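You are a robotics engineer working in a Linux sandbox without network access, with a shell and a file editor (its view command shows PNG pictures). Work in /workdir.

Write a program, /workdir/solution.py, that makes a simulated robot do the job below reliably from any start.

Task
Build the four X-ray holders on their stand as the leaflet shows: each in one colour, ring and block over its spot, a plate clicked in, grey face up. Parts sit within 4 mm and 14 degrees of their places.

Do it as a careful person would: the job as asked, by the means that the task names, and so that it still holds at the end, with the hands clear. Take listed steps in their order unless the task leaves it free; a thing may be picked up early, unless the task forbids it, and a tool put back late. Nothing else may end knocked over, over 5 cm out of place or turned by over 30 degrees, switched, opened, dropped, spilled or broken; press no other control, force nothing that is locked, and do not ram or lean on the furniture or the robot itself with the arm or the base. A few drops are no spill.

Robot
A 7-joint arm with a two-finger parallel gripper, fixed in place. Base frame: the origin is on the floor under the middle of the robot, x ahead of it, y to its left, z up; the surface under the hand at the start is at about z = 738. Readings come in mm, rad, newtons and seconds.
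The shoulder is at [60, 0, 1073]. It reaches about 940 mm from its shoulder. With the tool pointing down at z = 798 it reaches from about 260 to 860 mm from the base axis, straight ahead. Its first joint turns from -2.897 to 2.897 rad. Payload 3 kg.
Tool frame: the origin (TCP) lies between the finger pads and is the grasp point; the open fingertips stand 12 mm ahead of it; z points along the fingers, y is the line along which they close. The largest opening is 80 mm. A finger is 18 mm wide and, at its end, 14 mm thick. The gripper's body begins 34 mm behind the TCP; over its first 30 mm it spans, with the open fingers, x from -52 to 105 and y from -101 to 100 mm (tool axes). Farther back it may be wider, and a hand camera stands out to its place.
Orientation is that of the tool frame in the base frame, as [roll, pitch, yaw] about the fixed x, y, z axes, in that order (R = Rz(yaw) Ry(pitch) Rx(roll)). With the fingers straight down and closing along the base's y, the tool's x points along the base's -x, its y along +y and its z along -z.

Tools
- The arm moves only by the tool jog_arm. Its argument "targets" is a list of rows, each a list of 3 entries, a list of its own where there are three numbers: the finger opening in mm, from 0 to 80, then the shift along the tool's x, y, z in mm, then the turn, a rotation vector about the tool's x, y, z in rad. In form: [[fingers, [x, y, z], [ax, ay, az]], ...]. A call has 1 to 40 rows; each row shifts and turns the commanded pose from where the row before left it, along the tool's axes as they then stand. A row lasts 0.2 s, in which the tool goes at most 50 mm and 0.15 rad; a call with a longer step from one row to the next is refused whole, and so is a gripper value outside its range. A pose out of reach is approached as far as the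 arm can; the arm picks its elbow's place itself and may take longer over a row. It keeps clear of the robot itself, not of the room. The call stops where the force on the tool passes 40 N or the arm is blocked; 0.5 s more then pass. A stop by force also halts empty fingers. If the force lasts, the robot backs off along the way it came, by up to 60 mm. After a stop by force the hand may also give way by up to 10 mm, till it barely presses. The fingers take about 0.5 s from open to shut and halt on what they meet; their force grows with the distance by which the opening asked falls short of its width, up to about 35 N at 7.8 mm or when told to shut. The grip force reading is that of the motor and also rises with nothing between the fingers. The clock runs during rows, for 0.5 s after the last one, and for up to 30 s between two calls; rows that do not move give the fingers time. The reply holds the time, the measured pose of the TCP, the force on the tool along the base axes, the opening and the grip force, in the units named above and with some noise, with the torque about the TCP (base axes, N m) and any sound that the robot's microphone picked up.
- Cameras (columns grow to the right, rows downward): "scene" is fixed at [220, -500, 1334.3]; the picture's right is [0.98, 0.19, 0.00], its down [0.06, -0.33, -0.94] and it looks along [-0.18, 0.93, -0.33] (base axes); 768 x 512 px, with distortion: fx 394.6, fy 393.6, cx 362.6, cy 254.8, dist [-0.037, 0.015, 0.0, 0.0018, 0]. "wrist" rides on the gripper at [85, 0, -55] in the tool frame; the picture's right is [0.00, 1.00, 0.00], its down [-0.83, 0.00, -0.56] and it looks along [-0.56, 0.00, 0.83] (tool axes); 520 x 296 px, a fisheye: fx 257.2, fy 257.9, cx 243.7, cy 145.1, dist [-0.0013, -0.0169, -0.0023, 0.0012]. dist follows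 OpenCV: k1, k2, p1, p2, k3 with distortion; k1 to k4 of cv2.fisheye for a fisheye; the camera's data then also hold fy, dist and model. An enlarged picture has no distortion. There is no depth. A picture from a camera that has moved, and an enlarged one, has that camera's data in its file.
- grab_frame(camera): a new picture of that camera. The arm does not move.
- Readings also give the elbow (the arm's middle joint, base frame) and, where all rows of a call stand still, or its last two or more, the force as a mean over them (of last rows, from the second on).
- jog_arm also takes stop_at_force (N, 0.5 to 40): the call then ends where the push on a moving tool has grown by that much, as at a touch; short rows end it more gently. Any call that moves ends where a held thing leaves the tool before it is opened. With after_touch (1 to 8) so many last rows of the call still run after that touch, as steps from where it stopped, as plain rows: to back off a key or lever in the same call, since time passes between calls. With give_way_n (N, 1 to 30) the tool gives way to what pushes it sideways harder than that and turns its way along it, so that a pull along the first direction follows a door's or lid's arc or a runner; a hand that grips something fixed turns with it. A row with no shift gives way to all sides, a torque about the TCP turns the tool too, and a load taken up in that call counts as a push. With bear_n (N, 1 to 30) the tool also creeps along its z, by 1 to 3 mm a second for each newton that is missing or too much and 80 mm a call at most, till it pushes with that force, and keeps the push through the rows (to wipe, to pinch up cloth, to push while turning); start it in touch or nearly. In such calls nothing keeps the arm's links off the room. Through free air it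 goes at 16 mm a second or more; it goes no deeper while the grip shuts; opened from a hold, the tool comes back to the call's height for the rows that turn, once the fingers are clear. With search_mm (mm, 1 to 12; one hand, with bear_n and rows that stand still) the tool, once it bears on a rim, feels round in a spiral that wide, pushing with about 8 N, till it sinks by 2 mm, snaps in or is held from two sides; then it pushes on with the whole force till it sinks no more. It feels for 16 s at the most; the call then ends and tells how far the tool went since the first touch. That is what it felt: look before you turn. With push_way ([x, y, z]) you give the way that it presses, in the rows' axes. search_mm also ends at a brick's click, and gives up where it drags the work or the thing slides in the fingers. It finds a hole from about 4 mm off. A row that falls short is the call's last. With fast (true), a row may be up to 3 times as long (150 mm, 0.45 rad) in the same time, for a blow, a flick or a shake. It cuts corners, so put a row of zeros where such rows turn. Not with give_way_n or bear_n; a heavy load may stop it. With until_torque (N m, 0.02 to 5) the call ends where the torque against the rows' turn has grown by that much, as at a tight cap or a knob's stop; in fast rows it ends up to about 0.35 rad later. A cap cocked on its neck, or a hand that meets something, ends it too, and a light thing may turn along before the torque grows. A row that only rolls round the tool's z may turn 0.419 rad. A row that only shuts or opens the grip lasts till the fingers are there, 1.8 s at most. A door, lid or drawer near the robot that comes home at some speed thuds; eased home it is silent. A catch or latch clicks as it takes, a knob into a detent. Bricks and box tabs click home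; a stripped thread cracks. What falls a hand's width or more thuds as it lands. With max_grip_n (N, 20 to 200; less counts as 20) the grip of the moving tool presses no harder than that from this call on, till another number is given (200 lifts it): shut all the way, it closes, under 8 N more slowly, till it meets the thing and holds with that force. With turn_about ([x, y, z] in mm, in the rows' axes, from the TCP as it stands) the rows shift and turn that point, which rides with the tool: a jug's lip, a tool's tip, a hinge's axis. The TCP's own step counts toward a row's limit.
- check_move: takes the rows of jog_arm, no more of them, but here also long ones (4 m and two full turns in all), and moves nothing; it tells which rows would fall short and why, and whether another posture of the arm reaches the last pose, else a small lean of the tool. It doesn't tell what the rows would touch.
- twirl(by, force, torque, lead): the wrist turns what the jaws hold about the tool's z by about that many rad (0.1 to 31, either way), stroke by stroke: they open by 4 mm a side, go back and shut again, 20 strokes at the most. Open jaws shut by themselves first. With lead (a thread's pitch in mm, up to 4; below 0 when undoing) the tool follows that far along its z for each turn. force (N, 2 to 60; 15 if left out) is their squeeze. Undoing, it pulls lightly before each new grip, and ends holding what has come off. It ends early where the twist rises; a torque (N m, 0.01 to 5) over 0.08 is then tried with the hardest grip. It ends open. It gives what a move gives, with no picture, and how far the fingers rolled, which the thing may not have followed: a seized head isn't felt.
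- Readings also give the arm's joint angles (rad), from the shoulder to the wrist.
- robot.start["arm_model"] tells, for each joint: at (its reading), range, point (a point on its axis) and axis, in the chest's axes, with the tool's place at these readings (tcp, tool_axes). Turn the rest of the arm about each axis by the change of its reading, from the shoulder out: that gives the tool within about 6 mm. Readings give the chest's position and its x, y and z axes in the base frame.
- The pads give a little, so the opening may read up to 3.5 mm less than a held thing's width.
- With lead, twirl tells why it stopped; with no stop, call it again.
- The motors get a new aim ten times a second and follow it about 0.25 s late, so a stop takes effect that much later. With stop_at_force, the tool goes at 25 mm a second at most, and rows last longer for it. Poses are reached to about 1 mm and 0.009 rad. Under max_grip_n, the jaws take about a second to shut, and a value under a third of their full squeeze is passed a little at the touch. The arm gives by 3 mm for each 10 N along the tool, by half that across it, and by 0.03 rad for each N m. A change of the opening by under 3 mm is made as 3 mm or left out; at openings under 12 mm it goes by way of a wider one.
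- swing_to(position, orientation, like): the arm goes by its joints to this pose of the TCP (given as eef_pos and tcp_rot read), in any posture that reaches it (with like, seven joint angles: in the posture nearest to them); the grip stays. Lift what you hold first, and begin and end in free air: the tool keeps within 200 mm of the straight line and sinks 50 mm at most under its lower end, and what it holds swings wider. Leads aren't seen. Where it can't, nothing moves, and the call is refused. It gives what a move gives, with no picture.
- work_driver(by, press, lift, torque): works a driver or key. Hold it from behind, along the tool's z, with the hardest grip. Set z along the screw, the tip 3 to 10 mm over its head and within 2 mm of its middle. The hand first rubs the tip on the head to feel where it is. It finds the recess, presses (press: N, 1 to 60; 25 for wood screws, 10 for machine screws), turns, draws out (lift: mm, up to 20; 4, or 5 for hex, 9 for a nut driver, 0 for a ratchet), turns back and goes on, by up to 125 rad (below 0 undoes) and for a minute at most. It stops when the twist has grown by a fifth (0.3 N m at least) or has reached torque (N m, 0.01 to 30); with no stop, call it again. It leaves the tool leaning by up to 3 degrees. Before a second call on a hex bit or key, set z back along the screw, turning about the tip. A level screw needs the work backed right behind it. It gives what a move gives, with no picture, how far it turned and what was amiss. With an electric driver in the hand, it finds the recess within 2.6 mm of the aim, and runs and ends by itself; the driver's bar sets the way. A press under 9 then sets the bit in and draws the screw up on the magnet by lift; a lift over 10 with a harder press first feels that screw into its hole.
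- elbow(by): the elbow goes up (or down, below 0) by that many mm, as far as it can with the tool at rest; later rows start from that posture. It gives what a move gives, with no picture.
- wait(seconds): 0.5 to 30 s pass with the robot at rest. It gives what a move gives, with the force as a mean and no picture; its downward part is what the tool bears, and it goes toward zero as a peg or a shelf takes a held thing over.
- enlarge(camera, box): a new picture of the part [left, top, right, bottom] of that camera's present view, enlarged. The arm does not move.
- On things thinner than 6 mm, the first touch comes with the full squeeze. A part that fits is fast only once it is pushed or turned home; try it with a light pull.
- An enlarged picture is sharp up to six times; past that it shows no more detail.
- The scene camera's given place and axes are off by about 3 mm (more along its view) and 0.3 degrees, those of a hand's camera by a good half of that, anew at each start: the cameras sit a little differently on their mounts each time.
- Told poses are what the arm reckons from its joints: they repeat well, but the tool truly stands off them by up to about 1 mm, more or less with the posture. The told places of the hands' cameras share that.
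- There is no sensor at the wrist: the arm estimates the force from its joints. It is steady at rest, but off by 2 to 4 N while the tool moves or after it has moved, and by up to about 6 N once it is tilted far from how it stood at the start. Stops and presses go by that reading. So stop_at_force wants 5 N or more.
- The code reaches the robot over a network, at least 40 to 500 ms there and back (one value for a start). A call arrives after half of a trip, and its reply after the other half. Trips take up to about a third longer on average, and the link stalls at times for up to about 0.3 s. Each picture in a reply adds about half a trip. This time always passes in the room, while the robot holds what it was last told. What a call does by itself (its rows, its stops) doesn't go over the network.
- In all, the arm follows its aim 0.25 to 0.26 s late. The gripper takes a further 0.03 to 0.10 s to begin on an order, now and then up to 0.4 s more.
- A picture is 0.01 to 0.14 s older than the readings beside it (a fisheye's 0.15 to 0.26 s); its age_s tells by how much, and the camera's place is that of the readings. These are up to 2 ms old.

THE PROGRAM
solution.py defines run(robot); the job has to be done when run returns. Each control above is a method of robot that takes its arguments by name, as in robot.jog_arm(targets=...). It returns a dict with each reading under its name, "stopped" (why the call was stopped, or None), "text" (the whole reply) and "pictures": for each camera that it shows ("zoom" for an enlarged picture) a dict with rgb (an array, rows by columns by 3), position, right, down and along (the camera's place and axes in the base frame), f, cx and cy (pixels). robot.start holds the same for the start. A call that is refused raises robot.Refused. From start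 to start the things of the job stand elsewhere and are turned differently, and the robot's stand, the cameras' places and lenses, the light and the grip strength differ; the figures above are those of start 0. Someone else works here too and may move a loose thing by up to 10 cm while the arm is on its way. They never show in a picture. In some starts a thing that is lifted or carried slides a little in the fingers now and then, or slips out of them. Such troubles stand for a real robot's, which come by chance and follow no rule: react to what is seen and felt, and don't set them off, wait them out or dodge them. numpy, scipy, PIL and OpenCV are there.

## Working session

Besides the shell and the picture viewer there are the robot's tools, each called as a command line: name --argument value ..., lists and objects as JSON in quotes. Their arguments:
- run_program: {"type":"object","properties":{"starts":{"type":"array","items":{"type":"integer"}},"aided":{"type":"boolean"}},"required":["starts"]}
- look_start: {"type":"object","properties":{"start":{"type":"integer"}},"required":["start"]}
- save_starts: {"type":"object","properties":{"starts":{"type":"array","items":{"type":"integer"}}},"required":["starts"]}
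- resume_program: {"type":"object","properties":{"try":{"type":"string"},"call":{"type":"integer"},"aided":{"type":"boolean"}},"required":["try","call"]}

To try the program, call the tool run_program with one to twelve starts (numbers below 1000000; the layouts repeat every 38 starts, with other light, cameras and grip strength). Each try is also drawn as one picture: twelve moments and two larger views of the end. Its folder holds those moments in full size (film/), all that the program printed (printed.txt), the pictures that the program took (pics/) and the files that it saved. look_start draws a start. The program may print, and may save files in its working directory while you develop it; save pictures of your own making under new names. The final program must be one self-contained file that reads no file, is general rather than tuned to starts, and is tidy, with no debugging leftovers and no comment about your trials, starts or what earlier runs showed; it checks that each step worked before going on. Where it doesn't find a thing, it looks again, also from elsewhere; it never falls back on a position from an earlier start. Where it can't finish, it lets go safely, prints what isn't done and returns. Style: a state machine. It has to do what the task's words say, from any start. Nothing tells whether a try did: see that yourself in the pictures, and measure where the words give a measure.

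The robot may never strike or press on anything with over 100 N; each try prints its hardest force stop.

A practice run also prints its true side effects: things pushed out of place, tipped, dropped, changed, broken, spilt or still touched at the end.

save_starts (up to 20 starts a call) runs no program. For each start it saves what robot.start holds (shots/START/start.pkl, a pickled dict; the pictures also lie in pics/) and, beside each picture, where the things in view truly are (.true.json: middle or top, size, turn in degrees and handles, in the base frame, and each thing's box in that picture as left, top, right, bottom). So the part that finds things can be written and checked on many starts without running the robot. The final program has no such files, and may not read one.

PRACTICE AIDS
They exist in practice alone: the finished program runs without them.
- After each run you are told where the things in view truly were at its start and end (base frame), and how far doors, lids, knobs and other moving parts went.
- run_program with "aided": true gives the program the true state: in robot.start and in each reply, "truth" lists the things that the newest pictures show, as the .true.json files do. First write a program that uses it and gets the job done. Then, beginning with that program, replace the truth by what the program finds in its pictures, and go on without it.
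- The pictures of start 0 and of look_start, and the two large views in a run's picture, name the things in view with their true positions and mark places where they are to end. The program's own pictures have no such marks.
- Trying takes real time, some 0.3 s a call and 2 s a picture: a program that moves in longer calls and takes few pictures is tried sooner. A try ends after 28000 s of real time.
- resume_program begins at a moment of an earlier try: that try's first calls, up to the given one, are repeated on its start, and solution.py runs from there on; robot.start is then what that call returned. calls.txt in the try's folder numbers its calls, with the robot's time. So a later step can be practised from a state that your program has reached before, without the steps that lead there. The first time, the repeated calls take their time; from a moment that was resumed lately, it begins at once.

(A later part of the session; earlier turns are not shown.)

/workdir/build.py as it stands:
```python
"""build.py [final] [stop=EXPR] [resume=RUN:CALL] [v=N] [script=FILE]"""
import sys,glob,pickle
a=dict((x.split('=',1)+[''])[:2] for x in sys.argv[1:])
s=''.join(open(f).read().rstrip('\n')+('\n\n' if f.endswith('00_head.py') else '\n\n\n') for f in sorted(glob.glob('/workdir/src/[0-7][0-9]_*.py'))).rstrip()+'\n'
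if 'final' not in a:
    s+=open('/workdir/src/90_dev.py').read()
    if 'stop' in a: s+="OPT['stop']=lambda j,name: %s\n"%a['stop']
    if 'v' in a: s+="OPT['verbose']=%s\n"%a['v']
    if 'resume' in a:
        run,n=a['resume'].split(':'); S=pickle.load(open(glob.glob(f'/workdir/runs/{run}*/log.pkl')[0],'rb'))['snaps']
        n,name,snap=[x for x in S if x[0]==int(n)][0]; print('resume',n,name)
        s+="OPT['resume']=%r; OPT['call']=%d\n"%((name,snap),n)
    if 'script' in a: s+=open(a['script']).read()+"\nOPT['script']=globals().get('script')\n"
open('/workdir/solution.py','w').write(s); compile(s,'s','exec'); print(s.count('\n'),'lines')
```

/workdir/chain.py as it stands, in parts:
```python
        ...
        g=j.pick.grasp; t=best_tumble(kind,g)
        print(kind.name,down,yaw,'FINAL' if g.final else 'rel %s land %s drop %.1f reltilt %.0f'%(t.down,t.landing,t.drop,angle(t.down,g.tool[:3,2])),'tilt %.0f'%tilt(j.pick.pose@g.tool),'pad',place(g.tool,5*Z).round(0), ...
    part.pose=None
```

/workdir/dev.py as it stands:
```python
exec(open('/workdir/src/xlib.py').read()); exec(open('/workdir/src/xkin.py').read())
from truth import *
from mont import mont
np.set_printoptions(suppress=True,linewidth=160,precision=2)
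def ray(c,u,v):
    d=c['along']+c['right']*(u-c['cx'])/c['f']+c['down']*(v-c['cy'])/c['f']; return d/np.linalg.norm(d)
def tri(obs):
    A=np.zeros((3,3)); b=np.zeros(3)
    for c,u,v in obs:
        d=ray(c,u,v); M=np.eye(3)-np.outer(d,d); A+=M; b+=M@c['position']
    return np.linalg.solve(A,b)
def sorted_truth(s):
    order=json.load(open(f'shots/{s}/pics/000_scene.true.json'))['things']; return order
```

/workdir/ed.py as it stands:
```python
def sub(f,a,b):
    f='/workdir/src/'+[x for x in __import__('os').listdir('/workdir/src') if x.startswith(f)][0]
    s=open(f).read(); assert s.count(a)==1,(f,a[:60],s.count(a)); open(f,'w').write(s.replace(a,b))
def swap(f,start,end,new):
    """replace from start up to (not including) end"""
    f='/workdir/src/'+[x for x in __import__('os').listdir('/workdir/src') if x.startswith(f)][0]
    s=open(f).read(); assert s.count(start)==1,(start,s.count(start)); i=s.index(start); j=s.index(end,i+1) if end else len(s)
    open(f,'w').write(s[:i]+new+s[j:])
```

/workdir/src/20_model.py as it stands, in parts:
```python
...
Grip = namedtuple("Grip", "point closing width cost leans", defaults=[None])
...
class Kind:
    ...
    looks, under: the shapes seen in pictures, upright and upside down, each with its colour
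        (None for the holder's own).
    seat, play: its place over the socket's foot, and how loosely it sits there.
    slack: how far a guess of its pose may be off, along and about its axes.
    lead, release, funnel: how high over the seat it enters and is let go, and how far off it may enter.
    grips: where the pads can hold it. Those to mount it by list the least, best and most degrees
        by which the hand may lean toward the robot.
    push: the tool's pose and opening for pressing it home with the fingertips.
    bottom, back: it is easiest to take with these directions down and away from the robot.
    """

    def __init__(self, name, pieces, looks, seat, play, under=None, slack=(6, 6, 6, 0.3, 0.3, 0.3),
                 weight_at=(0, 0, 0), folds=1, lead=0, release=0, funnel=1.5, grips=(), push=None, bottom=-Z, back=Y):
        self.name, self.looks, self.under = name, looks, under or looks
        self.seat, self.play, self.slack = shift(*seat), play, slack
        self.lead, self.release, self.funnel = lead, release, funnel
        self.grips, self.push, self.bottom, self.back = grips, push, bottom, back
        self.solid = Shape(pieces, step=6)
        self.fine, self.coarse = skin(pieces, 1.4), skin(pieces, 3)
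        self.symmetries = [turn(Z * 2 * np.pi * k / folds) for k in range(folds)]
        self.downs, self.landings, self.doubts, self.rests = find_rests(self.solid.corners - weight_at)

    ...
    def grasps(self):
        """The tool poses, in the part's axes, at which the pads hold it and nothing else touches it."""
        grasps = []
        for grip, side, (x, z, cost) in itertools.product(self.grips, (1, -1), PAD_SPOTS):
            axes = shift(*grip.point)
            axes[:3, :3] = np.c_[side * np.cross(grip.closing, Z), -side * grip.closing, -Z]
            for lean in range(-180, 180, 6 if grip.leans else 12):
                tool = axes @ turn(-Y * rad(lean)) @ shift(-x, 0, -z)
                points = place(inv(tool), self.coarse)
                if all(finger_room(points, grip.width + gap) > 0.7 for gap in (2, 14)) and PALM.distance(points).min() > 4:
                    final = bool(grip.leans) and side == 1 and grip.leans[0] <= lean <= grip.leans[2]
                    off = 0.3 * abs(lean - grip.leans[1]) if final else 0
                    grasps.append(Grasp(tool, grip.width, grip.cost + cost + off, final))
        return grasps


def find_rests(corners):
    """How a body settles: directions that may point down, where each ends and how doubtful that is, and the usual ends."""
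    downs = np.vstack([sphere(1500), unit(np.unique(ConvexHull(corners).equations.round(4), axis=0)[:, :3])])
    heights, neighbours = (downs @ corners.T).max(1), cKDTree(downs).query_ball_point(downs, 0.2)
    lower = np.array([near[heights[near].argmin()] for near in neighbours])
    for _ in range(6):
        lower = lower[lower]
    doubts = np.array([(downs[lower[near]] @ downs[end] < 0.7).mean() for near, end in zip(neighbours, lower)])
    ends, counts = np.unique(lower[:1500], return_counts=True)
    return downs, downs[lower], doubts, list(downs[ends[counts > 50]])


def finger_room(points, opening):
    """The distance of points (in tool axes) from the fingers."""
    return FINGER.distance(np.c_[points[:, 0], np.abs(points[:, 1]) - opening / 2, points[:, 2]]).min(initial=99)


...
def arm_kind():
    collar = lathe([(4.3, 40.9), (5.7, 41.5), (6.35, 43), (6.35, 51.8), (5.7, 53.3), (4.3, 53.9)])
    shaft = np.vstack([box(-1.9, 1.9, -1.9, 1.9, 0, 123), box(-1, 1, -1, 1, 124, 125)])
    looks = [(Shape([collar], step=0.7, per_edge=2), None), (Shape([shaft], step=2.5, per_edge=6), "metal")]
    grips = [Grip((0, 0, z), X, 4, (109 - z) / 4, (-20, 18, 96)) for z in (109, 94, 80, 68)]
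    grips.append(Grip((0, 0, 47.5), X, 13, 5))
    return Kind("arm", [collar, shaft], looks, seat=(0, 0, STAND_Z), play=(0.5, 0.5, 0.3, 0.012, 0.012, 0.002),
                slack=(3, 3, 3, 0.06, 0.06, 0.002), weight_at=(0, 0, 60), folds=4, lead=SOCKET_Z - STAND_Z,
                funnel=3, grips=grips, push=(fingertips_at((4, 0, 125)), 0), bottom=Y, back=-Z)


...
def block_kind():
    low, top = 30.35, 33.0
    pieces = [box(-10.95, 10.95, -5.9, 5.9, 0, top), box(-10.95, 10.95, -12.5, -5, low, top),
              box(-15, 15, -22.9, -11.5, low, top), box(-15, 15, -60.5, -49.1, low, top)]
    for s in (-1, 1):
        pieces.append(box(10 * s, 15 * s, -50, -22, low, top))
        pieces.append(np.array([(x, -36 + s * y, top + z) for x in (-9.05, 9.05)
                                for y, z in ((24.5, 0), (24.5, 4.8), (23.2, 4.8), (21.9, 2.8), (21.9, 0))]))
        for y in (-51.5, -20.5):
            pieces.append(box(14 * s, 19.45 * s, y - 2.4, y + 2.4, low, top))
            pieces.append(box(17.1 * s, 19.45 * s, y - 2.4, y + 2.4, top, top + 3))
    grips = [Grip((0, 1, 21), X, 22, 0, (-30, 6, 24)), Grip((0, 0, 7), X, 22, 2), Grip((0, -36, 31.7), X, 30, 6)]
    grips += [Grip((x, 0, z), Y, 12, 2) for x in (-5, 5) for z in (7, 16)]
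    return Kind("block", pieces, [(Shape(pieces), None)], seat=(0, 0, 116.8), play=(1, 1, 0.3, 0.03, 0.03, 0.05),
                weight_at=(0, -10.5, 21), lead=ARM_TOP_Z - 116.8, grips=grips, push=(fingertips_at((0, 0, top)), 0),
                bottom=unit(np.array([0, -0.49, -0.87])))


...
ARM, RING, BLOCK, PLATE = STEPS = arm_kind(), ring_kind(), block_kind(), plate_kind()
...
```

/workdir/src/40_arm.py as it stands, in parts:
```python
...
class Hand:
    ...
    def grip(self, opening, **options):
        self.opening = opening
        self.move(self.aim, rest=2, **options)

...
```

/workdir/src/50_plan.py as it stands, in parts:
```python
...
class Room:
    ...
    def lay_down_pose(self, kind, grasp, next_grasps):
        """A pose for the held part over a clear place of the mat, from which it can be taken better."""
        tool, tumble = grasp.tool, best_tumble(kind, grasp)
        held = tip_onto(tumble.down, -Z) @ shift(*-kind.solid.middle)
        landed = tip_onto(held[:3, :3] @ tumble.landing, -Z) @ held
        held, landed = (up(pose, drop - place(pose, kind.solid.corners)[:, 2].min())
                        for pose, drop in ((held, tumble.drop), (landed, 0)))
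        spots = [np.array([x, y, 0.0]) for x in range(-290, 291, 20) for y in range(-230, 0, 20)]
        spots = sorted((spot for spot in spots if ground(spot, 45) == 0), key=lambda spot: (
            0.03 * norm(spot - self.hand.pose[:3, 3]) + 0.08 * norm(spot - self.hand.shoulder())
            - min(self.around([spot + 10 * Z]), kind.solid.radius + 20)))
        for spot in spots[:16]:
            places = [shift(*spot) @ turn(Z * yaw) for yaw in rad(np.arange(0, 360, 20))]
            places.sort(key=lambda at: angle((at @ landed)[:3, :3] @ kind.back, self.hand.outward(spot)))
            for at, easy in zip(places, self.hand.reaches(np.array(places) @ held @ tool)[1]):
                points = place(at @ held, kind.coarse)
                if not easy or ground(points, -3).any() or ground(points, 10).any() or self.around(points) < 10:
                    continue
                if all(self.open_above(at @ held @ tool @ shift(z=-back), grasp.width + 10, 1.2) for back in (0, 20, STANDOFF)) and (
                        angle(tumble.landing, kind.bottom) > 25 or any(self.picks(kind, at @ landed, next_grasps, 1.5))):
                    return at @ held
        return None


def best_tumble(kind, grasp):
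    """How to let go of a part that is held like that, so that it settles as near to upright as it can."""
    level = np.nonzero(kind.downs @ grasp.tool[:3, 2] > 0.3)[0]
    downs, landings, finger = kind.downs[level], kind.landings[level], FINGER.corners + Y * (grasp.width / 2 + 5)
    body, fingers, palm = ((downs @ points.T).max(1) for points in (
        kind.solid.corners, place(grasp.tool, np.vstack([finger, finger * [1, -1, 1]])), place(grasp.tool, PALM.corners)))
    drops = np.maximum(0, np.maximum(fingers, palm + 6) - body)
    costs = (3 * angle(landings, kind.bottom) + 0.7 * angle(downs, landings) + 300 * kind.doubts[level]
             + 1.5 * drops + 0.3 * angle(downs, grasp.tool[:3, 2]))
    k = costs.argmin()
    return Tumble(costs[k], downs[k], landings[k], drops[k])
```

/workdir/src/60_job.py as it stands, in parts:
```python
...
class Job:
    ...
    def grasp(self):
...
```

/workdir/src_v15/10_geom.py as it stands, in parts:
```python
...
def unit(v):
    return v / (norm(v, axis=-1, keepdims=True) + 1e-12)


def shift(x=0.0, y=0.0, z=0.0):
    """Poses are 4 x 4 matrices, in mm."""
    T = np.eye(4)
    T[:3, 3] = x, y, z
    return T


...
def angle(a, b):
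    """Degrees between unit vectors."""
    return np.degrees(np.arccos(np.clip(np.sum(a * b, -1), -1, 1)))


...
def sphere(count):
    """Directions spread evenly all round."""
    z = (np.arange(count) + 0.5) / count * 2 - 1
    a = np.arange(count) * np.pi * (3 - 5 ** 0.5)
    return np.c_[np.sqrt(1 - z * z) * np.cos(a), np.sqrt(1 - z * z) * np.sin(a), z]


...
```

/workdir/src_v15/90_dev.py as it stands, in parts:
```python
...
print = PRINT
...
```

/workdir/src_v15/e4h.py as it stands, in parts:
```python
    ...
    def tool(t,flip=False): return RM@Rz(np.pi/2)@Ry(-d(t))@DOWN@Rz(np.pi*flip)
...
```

```bash
cd /workdir && cp -r src src_v23 && cat > tmp/e.py <<'EOF'
from ed import *
sub('20','''            axes = shift(*grip.point)
            axes[:3, :3] = np.c_[side * np.cross(grip.closing, Z), -side * grip.closing, -Z]
''','''            axes, top = shift(*grip.point), Y if grip.closing[2] else Z
            axes[:3, :3] = np.c_[side * np.cross(grip.closing, top), -side * grip.closing, -top]
''')
sub('20','''    grips += [Grip((x, 0, z), Y, 12, 2) for x in (-5, 5) for z in (7, 16)]
''','''    for s in (-1, 1):
        grips += [Grip((5 * s, 0, 7), Y, 12, 2), Grip((5 * s, 0, 16), Y, 12, 2),
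                  Grip((5 * s, 0, top / 2), Z, top, 2), Grip((12.5 * s, -36, 31.7), Z, top - low, 8)]
''')
sub('20','''    bottom, back: it is easiest to take with these directions down and away from the robot.
''','''    bottoms, back: it is easiest to take with these directions down (the best first) and away from the robot.
''')
sub('20',"push=None, bottom=-Z, back=Y):","push=None, bottoms=(-Z,), back=Y):")
sub('20',"self.grips, self.push, self.bottom, self.back = grips, push, bottom, back","self.grips, self.push, self.bottoms, self.back = grips, push, bottoms, back")
sub('20',"bottom=Y, back=-Z)","bottoms=[Y], back=-Z)")
sub('20',"bottom=unit(np.array([0, -0.49, -0.87])))","bottoms=[unit(np.array([0, -0.49, -0.87])), Y])")
sub('50',"angle(tumble.landing, kind.bottom) > 25","angle(tumble.landing, kind.bottoms[0]) > 25")
sub('50','''    costs = (3 * angle(landings, kind.bottom) + 0.7 * angle(downs, landings) + 300 * kind.doubts[level]
             + 1.5 * drops + 0.3 * angle(downs, grasp.tool[:3, 2]))
''','''    left = np.min([3 * angle(landings, bottom) + 110 * k for k, bottom in enumerate(kind.bottoms)], 0)
    costs = (left + 0.7 * angle(downs, landings) + 300 * kind.doubts[level] + 1.5 * drops
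             + 200 * np.abs((downs - landings) @ grasp.tool[:3, 1]) + 0.3 * angle(downs, grasp.tool[:3, 2]))
''')
EOF
./py tmp/e.py && sed -i "s/'rel %s land %s drop %.1f reltilt %.0f'%(t.down,t.landing,t.drop,angle(t.down,g.tool\[:3,2\]))/'c%.0f rel %s land %s drop %.1f reltilt %.0f'%(t.cost,t.down,t.landing,t.drop,angle(t.down,g.tool[:3,2]))/" chain.py && python3 build.py && ./py chain.py | cut -c1-190; python3 -c "import mujoco" ; cat dev2.py | head -30
```

```text
1652 lines
block [-0.96  0.   -0.27] 0 c43 rel [-0.54 -0.48 -0.69] land [-0.   -0.49 -0.87] drop 5.2 reltilt 36 tilt 14 pad [6. 0. 8.] dir [-0.87  0.   -0.5 ] w 12 2.1s
block [-0.96  0.   -0.27] 90 c43 rel [-0.54 -0.48 -0.69] land [-0.   -0.49 -0.87] drop 5.2 reltilt 36 tilt 14 pad [6. 0. 8.] dir [-0.87  0.   -0.5 ] w 12 0.6s
block [-0.96  0.   -0.27] 180 c43 rel [-0.54 -0.48 -0.69] land [-0.   -0.49 -0.87] drop 5.2 reltilt 36 tilt 14 pad [6. 0. 8.] dir [-0.87  0.   -0.5 ] w 12 0.6s
block [-0.96  0.   -0.27] 270 c43 rel [-0.54 -0.48 -0.69] land [-0.   -0.49 -0.87] drop 5.2 reltilt 36 tilt 14 pad [6. 0. 8.] dir [-0.87  0.   -0.5 ] w 12 0.6s
block [-0.94  0.33 -0.  ] 0 c43 rel [-0.54 -0.48 -0.69] land [-0.   -0.49 -0.87] drop 5.2 reltilt 36 tilt 35 pad [6. 0. 8.] dir [-0.87  0.   -0.5 ] w 12 0.6s
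block [-0.94  0.33 -0.  ] 90 c43 rel [-0.54 -0.48 -0.69] land [-0.   -0.49 -0.87] drop 5.2 reltilt 36 tilt 35 pad [6. 0. 8.] dir [-0.87  0.   -0.5 ] w 12 0.6s
block [-0.94  0.33 -0.  ] 180 c55 rel [-0.54 -0.48 -0.69] land [-0.   -0.49 -0.87] drop 11.7 reltilt 43 tilt 26 pad [6. 0. 7.] dir [-0.95  0.   -0.31] w 12 0.6s
block [-0.94  0.33 -0.  ] 270 c60 rel [-0.54 -0.48 -0.69] land [-0.   -0.49 -0.87] drop 12.9 reltilt 53 tilt 20 pad [ 6.  0. 16.] dir [-0.99  0.   -0.1 ] w 12 0.6s
block [-0.   -0.49 -0.87] 0 FINAL tilt 29 pad [ 0.  1. 22.] dir [ 0.  0. -1.] w 22 0.3s
block [-0.   -0.49 -0.87] 90 FINAL tilt 29 pad [ 0.  1. 22.] dir [ 0.  0. -1.] w 22 0.3s
block [-0.   -0.49 -0.87] 180 FINAL tilt 35 pad [ 0.  1. 22.] dir [ 0.    0.1  -0.99] w 22 0.3s
block [-0.   -0.49 -0.87] 270 c1 rel [-0.   -0.49 -0.87] land [-0.   -0.49 -0.87] drop 0.0 reltilt 1 tilt 1 pad [ 0.  2. 22.] dir [ 0.   -0.5  -0.87] w 22 0.6s
block [-0.    0.27  0.96] 0 c73 rel [-0.01 -0.98  0.17] land [-0.   -0.49 -0.87] drop 0.0 reltilt 68 tilt 27 pad [ 0.  1. 20.] dir [ 0.   -0.21  0.98] w 22 0.7s
block [-0.    0.27  0.96] 90 c65 rel [-0. -1. -0.] land [-0.   -0.49 -0.87] drop 0.0 reltilt 72 tilt 33 pad [ 0.  1. 20.] dir [ 0.   -0.31  0.95] w 22 0.8s
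block [-0.    0.27  0.96] 180 c64 rel [-0. -1. -0.] land [-0.   -0.49 -0.87] drop 1.4 reltilt 60 tilt 45 pad [ 0.  2. 20.] dir [ 0.   -0.5   0.87] w 22 0.8s
block [-0.    0.27  0.96] 270 c60 rel [-0. -1. -0.] land [-0.   -0.49 -0.87] drop 0.0 reltilt 54 tilt 51 pad [ 0.  2. 20.] dir [ 0.   -0.59  0.81] w 22 0.8s
block [0. 1. 0.] 0 c32 rel [ 0.01 -0.08 -1.  ] land [-0.   -0.49 -0.87] drop 0.0 reltilt 41 tilt 54 pad [  0. -35.  30.] dir [ 0.    0.59 -0.81] w 30 0.4s
block [0. 1. 0.] 90 c28 rel [ 0.01 -0.08 -1.  ] land [-0.   -0.49 -0.87] drop 0.0 reltilt 29 tilt 66 pad [  0. -37.  33.] dir [ 0.    0.41 -0.91] w 30 0.4s
block [0. 1. 0.] 180 c39 rel [-0. -0. -1.] land [-0.   -0.49 -0.87] drop 0.0 reltilt 60 tilt 30 pad [  0. -34.  31.] dir [ 0.    0.87 -0.5 ] w 30 0.4s
block [0. 1. 0.] 270 c32 rel [ 0.01 -0.08 -1.  ] land [-0.   -0.49 -0.87] drop 0.0 reltilt 41 tilt 54 pad [  0. -35.  30.] dir [ 0.    0.59 -0.81] w 30 0.4s
block [0.94 0.33 0.  ] 0 c56 rel [ 0.45 -0.51 -0.74] land [-0.   -0.49 -0.87] drop 13.0 reltilt 41 tilt 35 pad [-6.  0.  8.] dir [ 0.87  0.   -0.5 ] w 12 0.6s
block [0.94 0.33 0.  ] 90 c56 rel [ 0.45 -0.51 -0.74] land [-0.   -0.49 -0.87] drop 13.0 reltilt 41 tilt 35 pad [-6.  0.  8.] dir [ 0.87  0.   -0.5 ] w 12 0.6s
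block [0.94 0.33 0.  ] 180 c56 rel [ 0.45 -0.51 -0.74] land [-0.   -0.49 -0.87] drop 13.0 reltilt 41 tilt 35 pad [-6.  0.  8.] dir [ 0.87  0.   -0.5 ] w 12 0.6s
block [0.94 0.33 0.  ] 270 c56 rel [ 0.45 -0.51 -0.74] land [-0.   -0.49 -0.87] drop 13.0 reltilt 41 tilt 35 pad [-6.  0.  8.] dir [ 0.87  0.   -0.5 ] w 12 0.6s
block [ 0.96  0.   -0.27] 0 c56 rel [ 0.45 -0.51 -0.74] land [-0.   -0.49 -0.87] drop 13.0 reltilt 41 tilt 14 pad [-6.  0.  8.] dir [ 0.87  0.   -0.5 ] w 12 0.6s
block [ 0.96  0.   -0.27] 90 c56 rel [ 0.45 -0.51 -0.74] land [-0.   -0.49 -0.87] drop 13.0 reltilt 41 tilt 14 pad [-6.  0.  8.] dir [ 0.87  0.   -0.5 ] w 12 0.6s
block [ 0.96  0.   -0.27] 180 c56 rel [ 0.45 -0.51 -0.74] land [-0.   -0.49 -0.87] drop 13.0 reltilt 41 tilt 14 pad [-6.  0.  8.] dir [ 0.87  0.   -0.5 ] w 12 0.6s
block [ 0.96  0.   -0.27] 270 c56 rel [ 0.45 -0.51 -0.74] land [-0.   -0.49 -0.87] drop 13.0 reltilt 41 tilt 14 pad [-6.  0.  8.] dir [ 0.87  0.   -0.5 ] w 12 0.6s
ring [-0.78  0.63 -0.  ] 0 c15 rel [-0.05  0.04 -1.  ] land [-0. -0. -1.] drop 0.0 reltilt 32 tilt 55 pad [-16. -59.  11.] dir [-0.51  0.29 -0.81] w 6.5 1.5s
ring [-0.78  0.63 -0.  ] 90 c15 rel [-0.05  0.04 -1.  ] land [-0. -0. -1.] drop 0.0 reltilt 32 tilt 55 pad [-16. -59.  11.] dir [-0.51  0.29 -0.81] w 6.5 0.4s
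ring [-0.78  0.63 -0.  ] 180 c14 rel [-0. -0. -1.] land [-0. -0. -1.] drop 0.0 reltilt 48 tilt 46 pad [ 24. -21.  12.] dir [-0.37  0.64 -0.67] w 6.5 0.4s
ring [-0.78  0.63 -0.  ] 270 c23 rel [-0.11  0.16 -0.98] land [-0. -0. -1.] drop 0.4 reltilt 37 tilt 46 pad [ 24. -21.  12.] dir [-0.37  0.64 -0.67] w 6.5 0.4s
ring [ 0.   -0.19  0.98] 0 c75 rel [ 0.49 -0.8  -0.34] land [-0. -0. -1.] drop 2.2 reltilt 62 tilt 39 pad [ 25. -23.  -6.] dir [ 0.37 -0.64  0.67] w 6.5 0.6s
ring [ 0.   -0.19  0.98] 90 c92 rel [-0.1  -0.95 -0.28] land [-0. -0. -1.] drop 0.0 reltilt 71 tilt 25 pad [0. 5. 9.] dir [ 0.   -0.59  0.81] w 12 0.7s
ring [ 0.   -0.19  0.98] 180 c72 rel [-0.02 -0.94 -0.33] land [-0. -0. -1.] drop 0.0 reltilt 61 tilt 37 pad [0. 6. 6.] dir [ 0.   -0.74  0.67] w 12 0.6s
ring [ 0.   -0.19  0.98] 270 c64 rel [ 0.01 -0.89 -0.45] land [-0. -0. -1.] drop 0.0 reltilt 57 tilt 49 pad [0. 5. 8.] dir [ 0.   -0.87  0.5 ] w 12 0.6s
ring [-0. -0. -1.] 0 FINAL tilt 6 pad [ 0.  1. 15.] dir [ 0.    0.1  -0.99] w 12 0.3s
ring [-0. -0. -1.] 90 FINAL tilt 6 pad [ 0.  1. 15.] dir [ 0.    0.1  -0.99] w 12 0.3s
ring [-0. -0. -1.] 180 FINAL tilt 6 pad [ 0.  1. 15.] dir [ 0.    0.1  -0.99] w 12 0.3s
ring [-0. -0. -1.] 270 FINAL tilt 6 pad [ 0.  1. 15.] dir [ 0.    0.1  -0.99] w 12 0.3s
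ring [0.78 0.63 0.  ] 0 c14 rel [-0. -0. -1.] land [-0. -0. -1.] drop 0.0 reltilt 48 tilt 46 pad [-24. -21.  12.] dir [ 0.37  0.64 -0.67] w 6.5 0.4s
ring [0.78 0.63 0.  ] 90 c14 rel [-0. -0. -1.] land [-0. -0. -1.] drop 0.0 reltilt 48 tilt 43 pad [ 15. -60.  12.] dir [ 0.64  0.37 -0.67] w 6.5 0.4s
ring [0.78 0.63 0.  ] 180 c16 rel [ 0.06  0.08 -1.  ] land [-0. -0. -1.] drop 0.0 reltilt 31 tilt 57 pad [-23. -20.  11.] dir [ 0.29  0.51 -0.81] w 6.5 0.4s
ring [0.78 0.63 0.  ] 270 c27 rel [ 0.25  0.13 -0.96] land [-0. -0. -1.] drop 0.0 reltilt 44 tilt 31 pad [-15. -12.  12.] dir [ 0.75  0.43 -0.5 ] w 6.5 0.4s
plate [-0. -0. -1.] 0 FINAL tilt 0 pad [0. 0. 6.] dir [ 0.  0. -1.] w 33 0.6s
plate [-0. -0. -1.] 90 FINAL tilt 0 pad [0. 0. 6.] dir [ 0.  0. -1.] w 33 0.3s
plate [-0. -0. -1.] 180 FINAL tilt 0 pad [0. 0. 6.] dir [ 0.  0. -1.] w 33 0.3s
plate [-0. -0. -1.] 270 FINAL tilt 0 pad [0. 0. 6.] dir [ 0.  0. -1.] w 33 0.3s
plate [0. 0. 1.] 0 c126 rel [ 0.01  0.97 -0.23] land [ 0.  0. -1.] drop 36.3 reltilt 56 tilt 48 pad [  0.   1. -10.] dir [0.   0.74 0.67] w 33 0.8s
plate [0. 0. 1.] 90 c126 rel [ 0.01  0.97 -0.23] land [ 0.  0. -1.] drop 36.3 reltilt 56 tilt 48 pad [  0.   1. -10.] dir [0.   0.74 0.67] w 33 0.9s
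plate [0. 0. 1.] 180 c126 rel [ 0.01  0.97 -0.23] land [ 0.  0. -1.] drop 36.3 reltilt 56 tilt 48 pad [  0.   1. -10.] dir [0.   0.74 0.67] w 33 0.8s
plate [0. 0. 1.] 270 c126 rel [ 0.01  0.97 -0.23] land [ 0.  0. -1.] drop 36.3 reltilt 56 tilt 48 pad [  0.   1. -10.] dir [0.   0.74 0.67] w 33 1.0s
arm [0.   1.   0.06] 0 FINAL tilt 51 pad [ 0. -9. 67.] dir [ 0.    0.67 -0.74] w 4 1.4s
arm [0.   1.   0.06] 90 FINAL tilt 51 pad [  0.  -9. 108.] dir [ 0.    0.67 -0.74] w 4 0.7s
arm [0.   1.   0.06] 180 c11 rel [-0.    1.    0.06] land [-0.    1.    0.06] drop 0.0 reltilt 2 tilt 3 pad [ 0. -1. 47.] dir [0.   0.99 0.1 ] w 13 1.7s
arm [0.   1.   0.06] 270 FINAL tilt 51 pad [ 0. -9. 67.] dir [ 0.    0.67 -0.74] w 4 0.8s
arm [ 0.   1.  -0.1] 0 FINAL tilt 36 pad [  0.  -1. 110.] dir [ 0.    0.74 -0.67] w 4 0.8s
arm [ 0.   1.  -0.1] 90 FINAL tilt 48 pad [  0.  -1. 110.] dir [ 0.    0.59 -0.81] w 4 0.8s
arm [ 0.   1.  -0.1] 180 c13 rel [0. 1. 0.] land [-0.    1.    0.06] drop 0.0 reltilt 0 tilt 6 pad [  0.  -2. 109.] dir [ 0.  1. -0.] w 4 1.8s
arm [ 0.   1.  -0.1] 270 FINAL tilt 42 pad [ 0. -1. 81.] dir [ 0.    0.67 -0.74] w 4 0.8s
import dev, pickle, json, time
from dev import matframe, sorted_truth, start, truth, mont
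import glob
for f in sorted(glob.glob('/workdir/src/[0-7][0-9]_*.py')): exec(compile(open(f).read(),f,'exec'))
def draw(pic,items,flip=True,edges=None):
    im=np.clip(pic.rgb[:,:,::-1],0,255).astype(np.uint8).copy()
    for shape,pose in items:
        p,_=shape.outline(place(inv(pose),pic.eye)); w=place(pose,p)
        for u in pic.pixels(w[~hidden(pic.hiders,pic.eye,w)]): 
            if np.abs(u).max()<5000: cv2.circle(im,tuple((u*16).astype(int)),16,(0,255,255),-1,cv2.LINE_AA,4)
    for e in edges or []:
        for u,f in zip(e.uv,e.found):
            if f: cv2.circle(im,tuple((u*16).astype(int)),12,(0,0,255),-1,cv2.LINE_AA,4)
    return im[::-1,::-1].copy() if flip else im
def bundle(P,free,bodies,reaches=(4,3,2,1.5,1,.7,.5,.4),mount=lambda P:nudge([P[k] for k in ('mx','my','mz','ma','mb','mc')]),prior={}):
    """bodies: (shapefn,posefn,colour,pics)"""
    from scipy.optimize import least_squares
    for reach in reaches:
        E=[]
        for sf,pf,col,pics in bodies:
            sh=Shape(sf(P),1.0); tree=cKDTree(sh.points); es=[]
            for pic in pics:
                pic.set_mount(MOUNT@mount(P)); e=Edges(pic,sh,col,pf(P),reach); e.idx=tree.query(e.points)[1]; es.append(e)
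            E.append((sh,es))
        def res(x,split=False):
            Q=dict(P); Q.update(zip(free,x)); out=[]; M=MOUNT@mount(Q)
            for (sf,pf,col,pics),(sh,es) in zip(bodies,E):
                a,b=np.vstack(sf(Q))[sh.ends.T]; pts=a+(b-a)*sh.shares; T=pf(Q)
                for e in es:
                    e.points=pts[e.idx]; e.picture.set_mount(M); out.append((e.errors(T)+(e.normals@[Q.get('du',0),Q.get('dv',0)]+Q.get('fat',0))/e.scale)[e.found>0])
```

```bash
cd /workdir && cat > tmp/e.py <<'EOF'
from ed import *
swap('20','def find_rests(corners):','def finger_room','''def find_rests(corners):
    """How a body settles: directions that may point down, where each ends, by what margin in degrees, and the usual ends."""
    hull = ConvexHull(corners)
    corners, faces = corners[hull.vertices], unit(np.unique(hull.equations.round(4), axis=0)[:, :3])
    rolled = downs = np.vstack([sphere(1500), faces])
    for _ in range(500):
        foot = corners[(rolled @ corners.T).argmax(1)]
        rolled = unit(rolled - 0.001 * foot)
    ends = (rolled @ faces.T).argmax(1)
    margins = np.degrees(np.arccos(np.where(faces[ends] @ faces[ends].T < 0.7, downs @ downs.T, -1).max(1)))
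    usual, counts = np.unique(ends[:1500], return_counts=True)
    return downs, faces[ends], margins, list(faces[usual[counts > 50]])


''')
sub('20','self.downs, self.landings, self.doubts, self.rests','self.downs, self.landings, self.margins, self.rests')
swap('50','    costs = (left + 0.7','    k = costs.argmin()','''    doubts = np.exp(-kind.margins[level] / (10 + np.minimum(drops, 10)))
    costs = (left + 0.7 * angle(downs, landings) + 400 * doubts + 1.5 * drops
             + 100 * np.abs((downs - landings) @ grasp.tool[:3, 1]) + 0.3 * angle(downs, grasp.tool[:3, 2]))
''')
EOF
./py tmp/e.py && cat > tmp/t.py <<'EOF'
from show import *
np.set_printoptions(precision=2,suppress=True,linewidth=200)
for k in STEPS:
    u,c=np.unique(k.landings[:1500].round(2),axis=0,return_counts=True)
    print(k.name,[(x,n) for x,n in zip(u.tolist(),c.tolist()) if n>5])
for d in ([-.44,-.24,-.86],[.4,-.27,-.87],[.34,-.19,-.92]):
    k=(BLOCK.downs@d).argmax(); print(d,BLOCK.landings[k],BLOCK.margins[k])
EOF
time ./py tmp/t.py;  ./py chain.py | cut -c1-190
```

```text
arm [([-1.0, -0.0, -0.0], 45), ([-1.0, 0.0, 0.06], 42), ([-0.97, -0.26, -0.0], 21), ([-0.97, 0.26, 0.0], 26), ([-0.96, -0.26, 0.06], 36), ([-0.96, 0.26, 0.06], 34), ([-0.87, -0.5, 0.0], 26), ([-0.87, 0.5, 0.0], 20), ([-0.86, -0.5, 0.05], 32), ([-0.86, 0.5, 0.05], 36), ([-0.71, -0.71, -0.0], 22), ([-0.71, -0.71, 0.05], 35), ([-0.71, 0.71, 0.0], 24), ([-0.71, 0.71, 0.05], 34), ([-0.5, -0.87, -0.0], 26), ([-0.5, -0.86, 0.05], 31), ([-0.5, 0.86, 0.05], 31), ([-0.5, 0.87, -0.0], 26), ([-0.26, -0.97, -0.0], 31), ([-0.26, -0.96, 0.06], 28), ([-0.26, 0.96, 0.06], 33), ([-0.26, 0.97, -0.0], 24), ([-0.0, -1.0, 0.0], 45), ([0.0, -1.0, 0.06], 43), ([0.0, 1.0, 0.0], 39), ([-0.0, 1.0, 0.06], 50), ([0.26, -0.97, -0.0], 34), ([0.26, -0.96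, 0.06], 23), ([0.26, 0.96, 0.06], 30), ([0.26, 0.97, -0.0], 27), ([0.5, -0.87, 0.0], 31), ([0.5, -0.86, 0.05], 26), ([0.5, 0.86, 0.05], 30), ([0.5, 0.87, -0.0], 28), ([0.71, -0.71, 0.0], 26), ([0.71, -0.71, 0.05], 30), ([0.71, 0.71, -0.0], 25), ([0.71, 0.71, 0.05], 32), ([0.86, -0.5, 0.05], 27), ([0.86, 0.5, 0.05], 31), ([0.87, -0.5, -0.0], 32), ([0.87, 0.5, -0.0], 26), ([0.96, -0.26, 0.06], 28), ([0.96, 0.26, 0.06], 36), ([0.97, -0.26, 0.0], 29), ([0.97, 0.26, -0.0], 20), ([1.0, 0.0, 0.0], 39), ([1.0, -0.0, 0.06], 50)]
ring [([-0.78, 0.63, -0.0], 96), ([0.0, -0.19, 0.98], 642), ([-0.0, -0.0, -1.0], 634), ([0.0, 1.0, 0.0], 26), ([0.78, 0.63, 0.0], 94)]
block [([-0.96, 0.0, -0.27], 137), ([-0.94, 0.33, -0.0], 185), ([-0.0, -0.49, -0.87], 320), ([-0.0, 0.27, 0.96], 348), ([0.0, 1.0, 0.0], 189), ([0.94, 0.33, 0.0], 182), ([0.96, 0.0, -0.27], 139)]
plate [([-1.0, -0.0, -0.0], 36), ([0.0, -1.0, -0.0], 19), ([0.0, 0.0, -1.0], 693), ([-0.0, 0.0, 1.0], 695), ([-0.0, 1.0, -0.0], 18), ([1.0, 0.0, 0.0], 35)]
[-0.44, -0.24, -0.86] [-0.   -0.49 -0.87] 15.5127766829591
[0.4, -0.27, -0.87] [-0.   -0.49 -0.87] 15.26400018668698
[0.34, -0.19, -0.92] [-0.   -0.49 -0.87] 17.180403156132503
block [-0.96  0.   -0.27] 0 c107 rel [-0.06 -0.91 -0.4 ] land [-0.   -0.49 -0.87] drop 0.6 reltilt 39 tilt 56 pad [ 13. -35.  32.] dir [-0.59 -0.81  0.  ] w 2.6499999999999986 1.9s
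block [-0.96  0.   -0.27] 90 c79 rel [-0.26 -0.27 -0.93] land [-0.   -0.49 -0.87] drop 0.0 reltilt 46 tilt 14 pad [13.  0. 12.] dir [-0.87  0.   -0.5 ] w 12 0.5s
block [-0.96  0.   -0.27] 180 c99 rel [-0.11 -0.87 -0.48] land [-0.   -0.49 -0.87] drop 0.0 reltilt 58 tilt 33 pad [ 6.  1. 16.] dir [-0.87 -0.5   0.  ] w 33.0 0.5s
block [-0.96  0.   -0.27] 270 c99 rel [-0.11 -0.87 -0.48] land [-0.   -0.49 -0.87] drop 0.0 reltilt 58 tilt 33 pad [ 6.  1. 16.] dir [-0.87 -0.5   0.  ] w 33.0 0.5s
block [-0.94  0.33 -0.  ] 0 c135 rel [-0.29 -0.84 -0.46] land [-0.   -0.49 -0.87] drop 0.0 reltilt 57 tilt 38 pad [ 6.  0. 16.] dir [-0.95 -0.31  0.  ] w 33.0 0.5s
block [-0.94  0.33 -0.  ] 90 c79 rel [-0.26 -0.27 -0.93] land [-0.   -0.49 -0.87] drop 0.0 reltilt 46 tilt 35 pad [13.  0. 12.] dir [-0.87  0.   -0.5 ] w 12 0.5s
block [-0.94  0.33 -0.  ] 180 c106 rel [-0.22 -0.84 -0.5 ] land [-0.   -0.49 -0.87] drop 0.0 reltilt 53 tilt 50 pad [ 6.  1. 16.] dir [-0.87 -0.5   0.  ] w 33.0 0.5s
block [-0.94  0.33 -0.  ] 270 c106 rel [-0.22 -0.84 -0.5 ] land [-0.   -0.49 -0.87] drop 0.0 reltilt 53 tilt 50 pad [ 6.  1. 16.] dir [-0.87 -0.5   0.  ] w 33.0 0.6s
block [-0.   -0.49 -0.87] 0 FINAL tilt 29 pad [ 0.  1. 22.] dir [ 0.  0. -1.] w 22 0.2s
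block [-0.   -0.49 -0.87] 90 FINAL tilt 29 pad [ 0.  1. 22.] dir [ 0.  0. -1.] w 22 0.3s
block [-0.   -0.49 -0.87] 180 FINAL tilt 35 pad [ 0.  1. 22.] dir [ 0.    0.1  -0.99] w 22 0.3s
block [-0.   -0.49 -0.87] 270 c8 rel [-0.   -0.49 -0.87] land [-0.   -0.49 -0.87] drop 0.0 reltilt 1 tilt 1 pad [ 0.  2. 22.] dir [ 0.   -0.5  -0.87] w 22 0.6s
block [-0.    0.27  0.96] 0 c127 rel [0. 1. 0.] land [0. 1. 0.] drop 0.0 reltilt 18 tilt 57 pad [ 0. -4.  6.] dir [0.   0.95 0.31] w 22 0.7s
block [-0.    0.27  0.96] 90 c123 rel [-0. -1. -0.] land [-0.   -0.49 -0.87] drop 0.0 reltilt 72 tilt 33 pad [ 0.  1. 20.] dir [ 0.   -0.31  0.95] w 22 0.8s
block [-0.    0.27  0.96] 180 c113 rel [ 0.05 -1.   -0.06] land [-0.   -0.49 -0.87] drop 0.0 reltilt 70 tilt 39 pad [0. 1. 6.] dir [ 0.   -0.41  0.91] w 22 0.8s
block [-0.    0.27  0.96] 270 c109 rel [ 0.05 -1.   -0.06] land [-0.   -0.49 -0.87] drop 0.0 reltilt 58 tilt 51 pad [ 0.  2. 20.] dir [ 0.   -0.59  0.81] w 22 0.8s
block [0. 1. 0.] 0 c43 rel [ 0.01 -0.08 -1.  ] land [-0.   -0.49 -0.87] drop 0.0 reltilt 41 tilt 54 pad [  0. -35.  30.] dir [ 0.    0.59 -0.81] w 30 0.5s
block [0. 1. 0.] 90 c36 rel [-0.03 -0.2  -0.98] land [-0.   -0.49 -0.87] drop 0.0 reltilt 36 tilt 66 pad [  0. -37.  33.] dir [ 0.    0.41 -0.91] w 30 0.4s
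block [0. 1. 0.] 180 c52 rel [-0. -0. -1.] land [-0.   -0.49 -0.87] drop 0.0 reltilt 60 tilt 30 pad [  0. -34.  31.] dir [ 0.    0.87 -0.5 ] w 30 0.5s
block [0. 1. 0.] 270 c43 rel [ 0.01 -0.08 -1.  ] land [-0.   -0.49 -0.87] drop 0.0 reltilt 41 tilt 54 pad [  0. -35.  30.] dir [ 0.    0.59 -0.81] w 30 0.5s
block [0.94 0.33 0.  ] 0 c111 rel [ 0.24 -0.11 -0.96] land [-0.   -0.49 -0.87] drop 0.1 reltilt 46 tilt 35 pad [-8.  0.  9.] dir [ 0.87  0.   -0.5 ] w 12 0.6s
block [0.94 0.33 0.  ] 90 c112 rel [ 0.2  -0.86 -0.47] land [-0.   -0.49 -0.87] drop 0.0 reltilt 53 tilt 50 pad [-6.  1. 16.] dir [ 0.87 -0.5   0.  ] w 33.0 0.6s
block [0.94 0.33 0.  ] 180 c129 rel [0. 1. 0.] land [0. 1. 0.] drop 0.0 reltilt 24 tilt 46 pad [-13. -37.  32.] dir [0.41 0.91 0.  ] w 2.6499999999999986 0.6s
block [0.94 0.33 0.  ] 270 c112 rel [ 0.2  -0.86 -0.47] land [-0.   -0.49 -0.87] drop 0.0 reltilt 53 tilt 50 pad [-6.  1. 16.] dir [ 0.87 -0.5   0.  ] w 33.0 0.6s
block [ 0.96  0.   -0.27] 0 c102 rel [ 0.01 -0.89 -0.45] land [-0.   -0.49 -0.87] drop 0.3 reltilt 63 tilt 33 pad [-6.  1. 16.] dir [ 0.87 -0.5   0.  ] w 33.0 0.7s
block [ 0.96  0.   -0.27] 90 c82 rel [-0.03 -0.85 -0.52] land [-0.   -0.49 -0.87] drop 0.0 reltilt 48 tilt 56 pad [-6.  1. 16.] dir [ 0.59 -0.81  0.  ] w 33.0 0.6s
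block [ 0.96  0.   -0.27] 180 c117 rel [ 0.2  -0.86 -0.47] land [-0.   -0.49 -0.87] drop 0.2 reltilt 63 tilt 24 pad [-6.  0. 16.] dir [ 0.95 -0.31  0.  ] w 33.0 0.7s
block [ 0.96  0.   -0.27] 270 c90 rel [ 0.15 -0.83 -0.54] land [-0.   -0.49 -0.87] drop 0.0 reltilt 48 tilt 44 pad [-6.  1. 16.] dir [ 0.74 -0.67  0.  ] w 33.0 0.6s
ring [-0.78  0.63 -0.  ] 0 c14 rel [-0.05  0.04 -1.  ] land [-0. -0. -1.] drop 0.0 reltilt 32 tilt 55 pad [-16. -59.  11.] dir [-0.51  0.29 -0.81] w 6.5 1.6s
ring [-0.78  0.63 -0.  ] 90 c14 rel [-0.05  0.04 -1.  ] land [-0. -0. -1.] drop 0.0 reltilt 32 tilt 55 pad [-16. -59.  11.] dir [-0.51  0.29 -0.81] w 6.5 0.4s
ring [-0.78  0.63 -0.  ] 180 c15 rel [-0. -0. -1.] land [-0. -0. -1.] drop 0.0 reltilt 48 tilt 46 pad [ 24. -21.  12.] dir [-0.37  0.64 -0.67] w 6.5 0.4s
ring [-0.78  0.63 -0.  ] 270 c22 rel [-0.11  0.16 -0.98] land [-0. -0. -1.] drop 0.4 reltilt 37 tilt 46 pad [ 24. -21.  12.] dir [-0.37  0.64 -0.67] w 6.5 0.5s
ring [ 0.   -0.19  0.98] 0 c182 rel [ 0.31 -0.9  -0.32] land [-0. -0. -1.] drop 0.0 reltilt 61 tilt 39 pad [ 25. -23.  -6.] dir [ 0.37 -0.64  0.67] w 6.5 0.6s
ring [ 0.   -0.19  0.98] 90 c176 rel [-0.02 -0.94 -0.33] land [-0. -0. -1.] drop 0.8 reltilt 61 tilt 37 pad [ 28. -37.  -7.] dir [ 0.   -0.74  0.67] w 6.5 0.7s
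ring [ 0.   -0.19  0.98] 180 c110 rel [ 0.01 -0.89 -0.45] land [-0. -0. -1.] drop 0.0 reltilt 57 tilt 49 pad [0. 4. 0.] dir [ 0.   -0.87  0.5 ] w 12 0.7s
ring [ 0.   -0.19  0.98] 270 c107 rel [ 0.08 -0.87 -0.49] land [-0. -0. -1.] drop 0.0 reltilt 60 tilt 49 pad [0. 5. 8.] dir [ 0.   -0.87  0.5 ] w 12 0.6s
ring [-0. -0. -1.] 0 FINAL tilt 6 pad [ 0.  1. 15.] dir [ 0.    0.1  -0.99] w 12 0.3s
ring [-0. -0. -1.] 90 FINAL tilt 6 pad [ 0.  1. 15.] dir [ 0.    0.1  -0.99] w 12 0.3s
ring [-0. -0. -1.] 180 FINAL tilt 6 pad [ 0.  1. 15.] dir [ 0.    0.1  -0.99] w 12 0.3s
ring [-0. -0. -1.] 270 FINAL tilt 6 pad [ 0.  1. 15.] dir [ 0.    0.1  -0.99] w 12 0.3s
ring [0.78 0.63 0.  ] 0 c15 rel [-0. -0. -1.] land [-0. -0. -1.] drop 0.0 reltilt 48 tilt 46 pad [-24. -21.  12.] dir [ 0.37  0.64 -0.67] w 6.5 0.5s
ring [0.78 0.63 0.  ] 90 c15 rel [-0. -0. -1.] land [-0. -0. -1.] drop 0.0 reltilt 48 tilt 43 pad [ 15. -60.  12.] dir [ 0.64  0.37 -0.67] w 6.5 0.4s
ring [0.78 0.63 0.  ] 180 c15 rel [ 0.06  0.08 -1.  ] land [-0. -0. -1.] drop 0.0 reltilt 31 tilt 57 pad [-23. -20.  11.] dir [ 0.29  0.51 -0.81] w 6.5 0.4s
ring [0.78 0.63 0.  ] 270 c24 rel [ 0.14  0.05 -0.99] land [-0. -0. -1.] drop 0.0 reltilt 52 tilt 31 pad [-15. -12.  12.] dir [ 0.75  0.43 -0.5 ] w 6.5 0.4s
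plate [-0. -0. -1.] 0 FINAL tilt 0 pad [0. 0. 6.] dir [ 0.  0. -1.] w 33 0.6s
plate [-0. -0. -1.] 90 FINAL tilt 0 pad [0. 0. 6.] dir [ 0.  0. -1.] w 33 0.3s
plate [-0. -0. -1.] 180 FINAL tilt 0 pad [0. 0. 6.] dir [ 0.  0. -1.] w 33 0.3s
plate [-0. -0. -1.] 270 FINAL tilt 0 pad [0. 0. 6.] dir [ 0.  0. -1.] w 33 0.3s
plate [0. 0. 1.] 0 c281 rel [ 0.07  0.86 -0.5 ] land [ 0.  0. -1.] drop 74.2 reltilt 72 tilt 48 pad [  0.   1. -10.] dir [0.   0.74 0.67] w 33 1.0s
plate [0. 0. 1.] 90 c281 rel [ 0.07  0.86 -0.5 ] land [ 0.  0. -1.] drop 74.2 reltilt 72 tilt 48 pad [  0.   1. -10.] dir [0.   0.74 0.67] w 33 1.1s
plate [0. 0. 1.] 180 c281 rel [ 0.07  0.86 -0.5 ] land [ 0.  0. -1.] drop 74.2 reltilt 72 tilt 48 pad [  0.   1. -10.] dir [0.   0.74 0.67] w 33 1.0s
plate [0. 0. 1.] 270 c281 rel [ 0.07  0.86 -0.5 ] land [ 0.  0. -1.] drop 74.2 reltilt 72 tilt 48 pad [  0.   1. -10.] dir [0.   0.74 0.67] w 33 1.1s
arm [0.   1.   0.06] 0 FINAL tilt 51 pad [ 0. -9. 67.] dir [ 0.    0.67 -0.74] w 4 1.6s
arm [0.   1.   0.06] 90 FINAL tilt 51 pad [  0.  -9. 108.] dir [ 0.    0.67 -0.74] w 4 0.9s
arm [0.   1.   0.06] 180 c4 rel [0. 1. 0.] land [0. 1. 0.] drop 0.1 reltilt 6 tilt 3 pad [ 0. -1. 47.] dir [0.   0.99 0.1 ] w 13 2.0s
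arm [0.   1.   0.06] 270 FINAL tilt 51 pad [ 0. -9. 67.] dir [ 0.    0.67 -0.74] w 4 0.8s
arm [ 0.   1.  -0.1] 0 FINAL tilt 36 pad [  0.  -1. 110.] dir [ 0.    0.74 -0.67] w 4 0.9s
arm [ 0.   1.  -0.1] 90 FINAL tilt 48 pad [  0.  -1. 110.] dir [ 0.    0.59 -0.81] w 4 0.9s
arm [ 0.   1.  -0.1] 180 c2 rel [0. 1. 0.] land [0. 1. 0.] drop 0.0 reltilt 0 tilt 6 pad [  0.  -2. 109.] dir [ 0.  1. -0.] w 4 2.0s
arm [ 0.   1.  -0.1] 270 FINAL tilt 42 pad [ 0. -1. 81.] dir [ 0.    0.67 -0.74] w 4 0.9s
real	0m0.948s
user	0m1.540s
sys	0m0.068s
```

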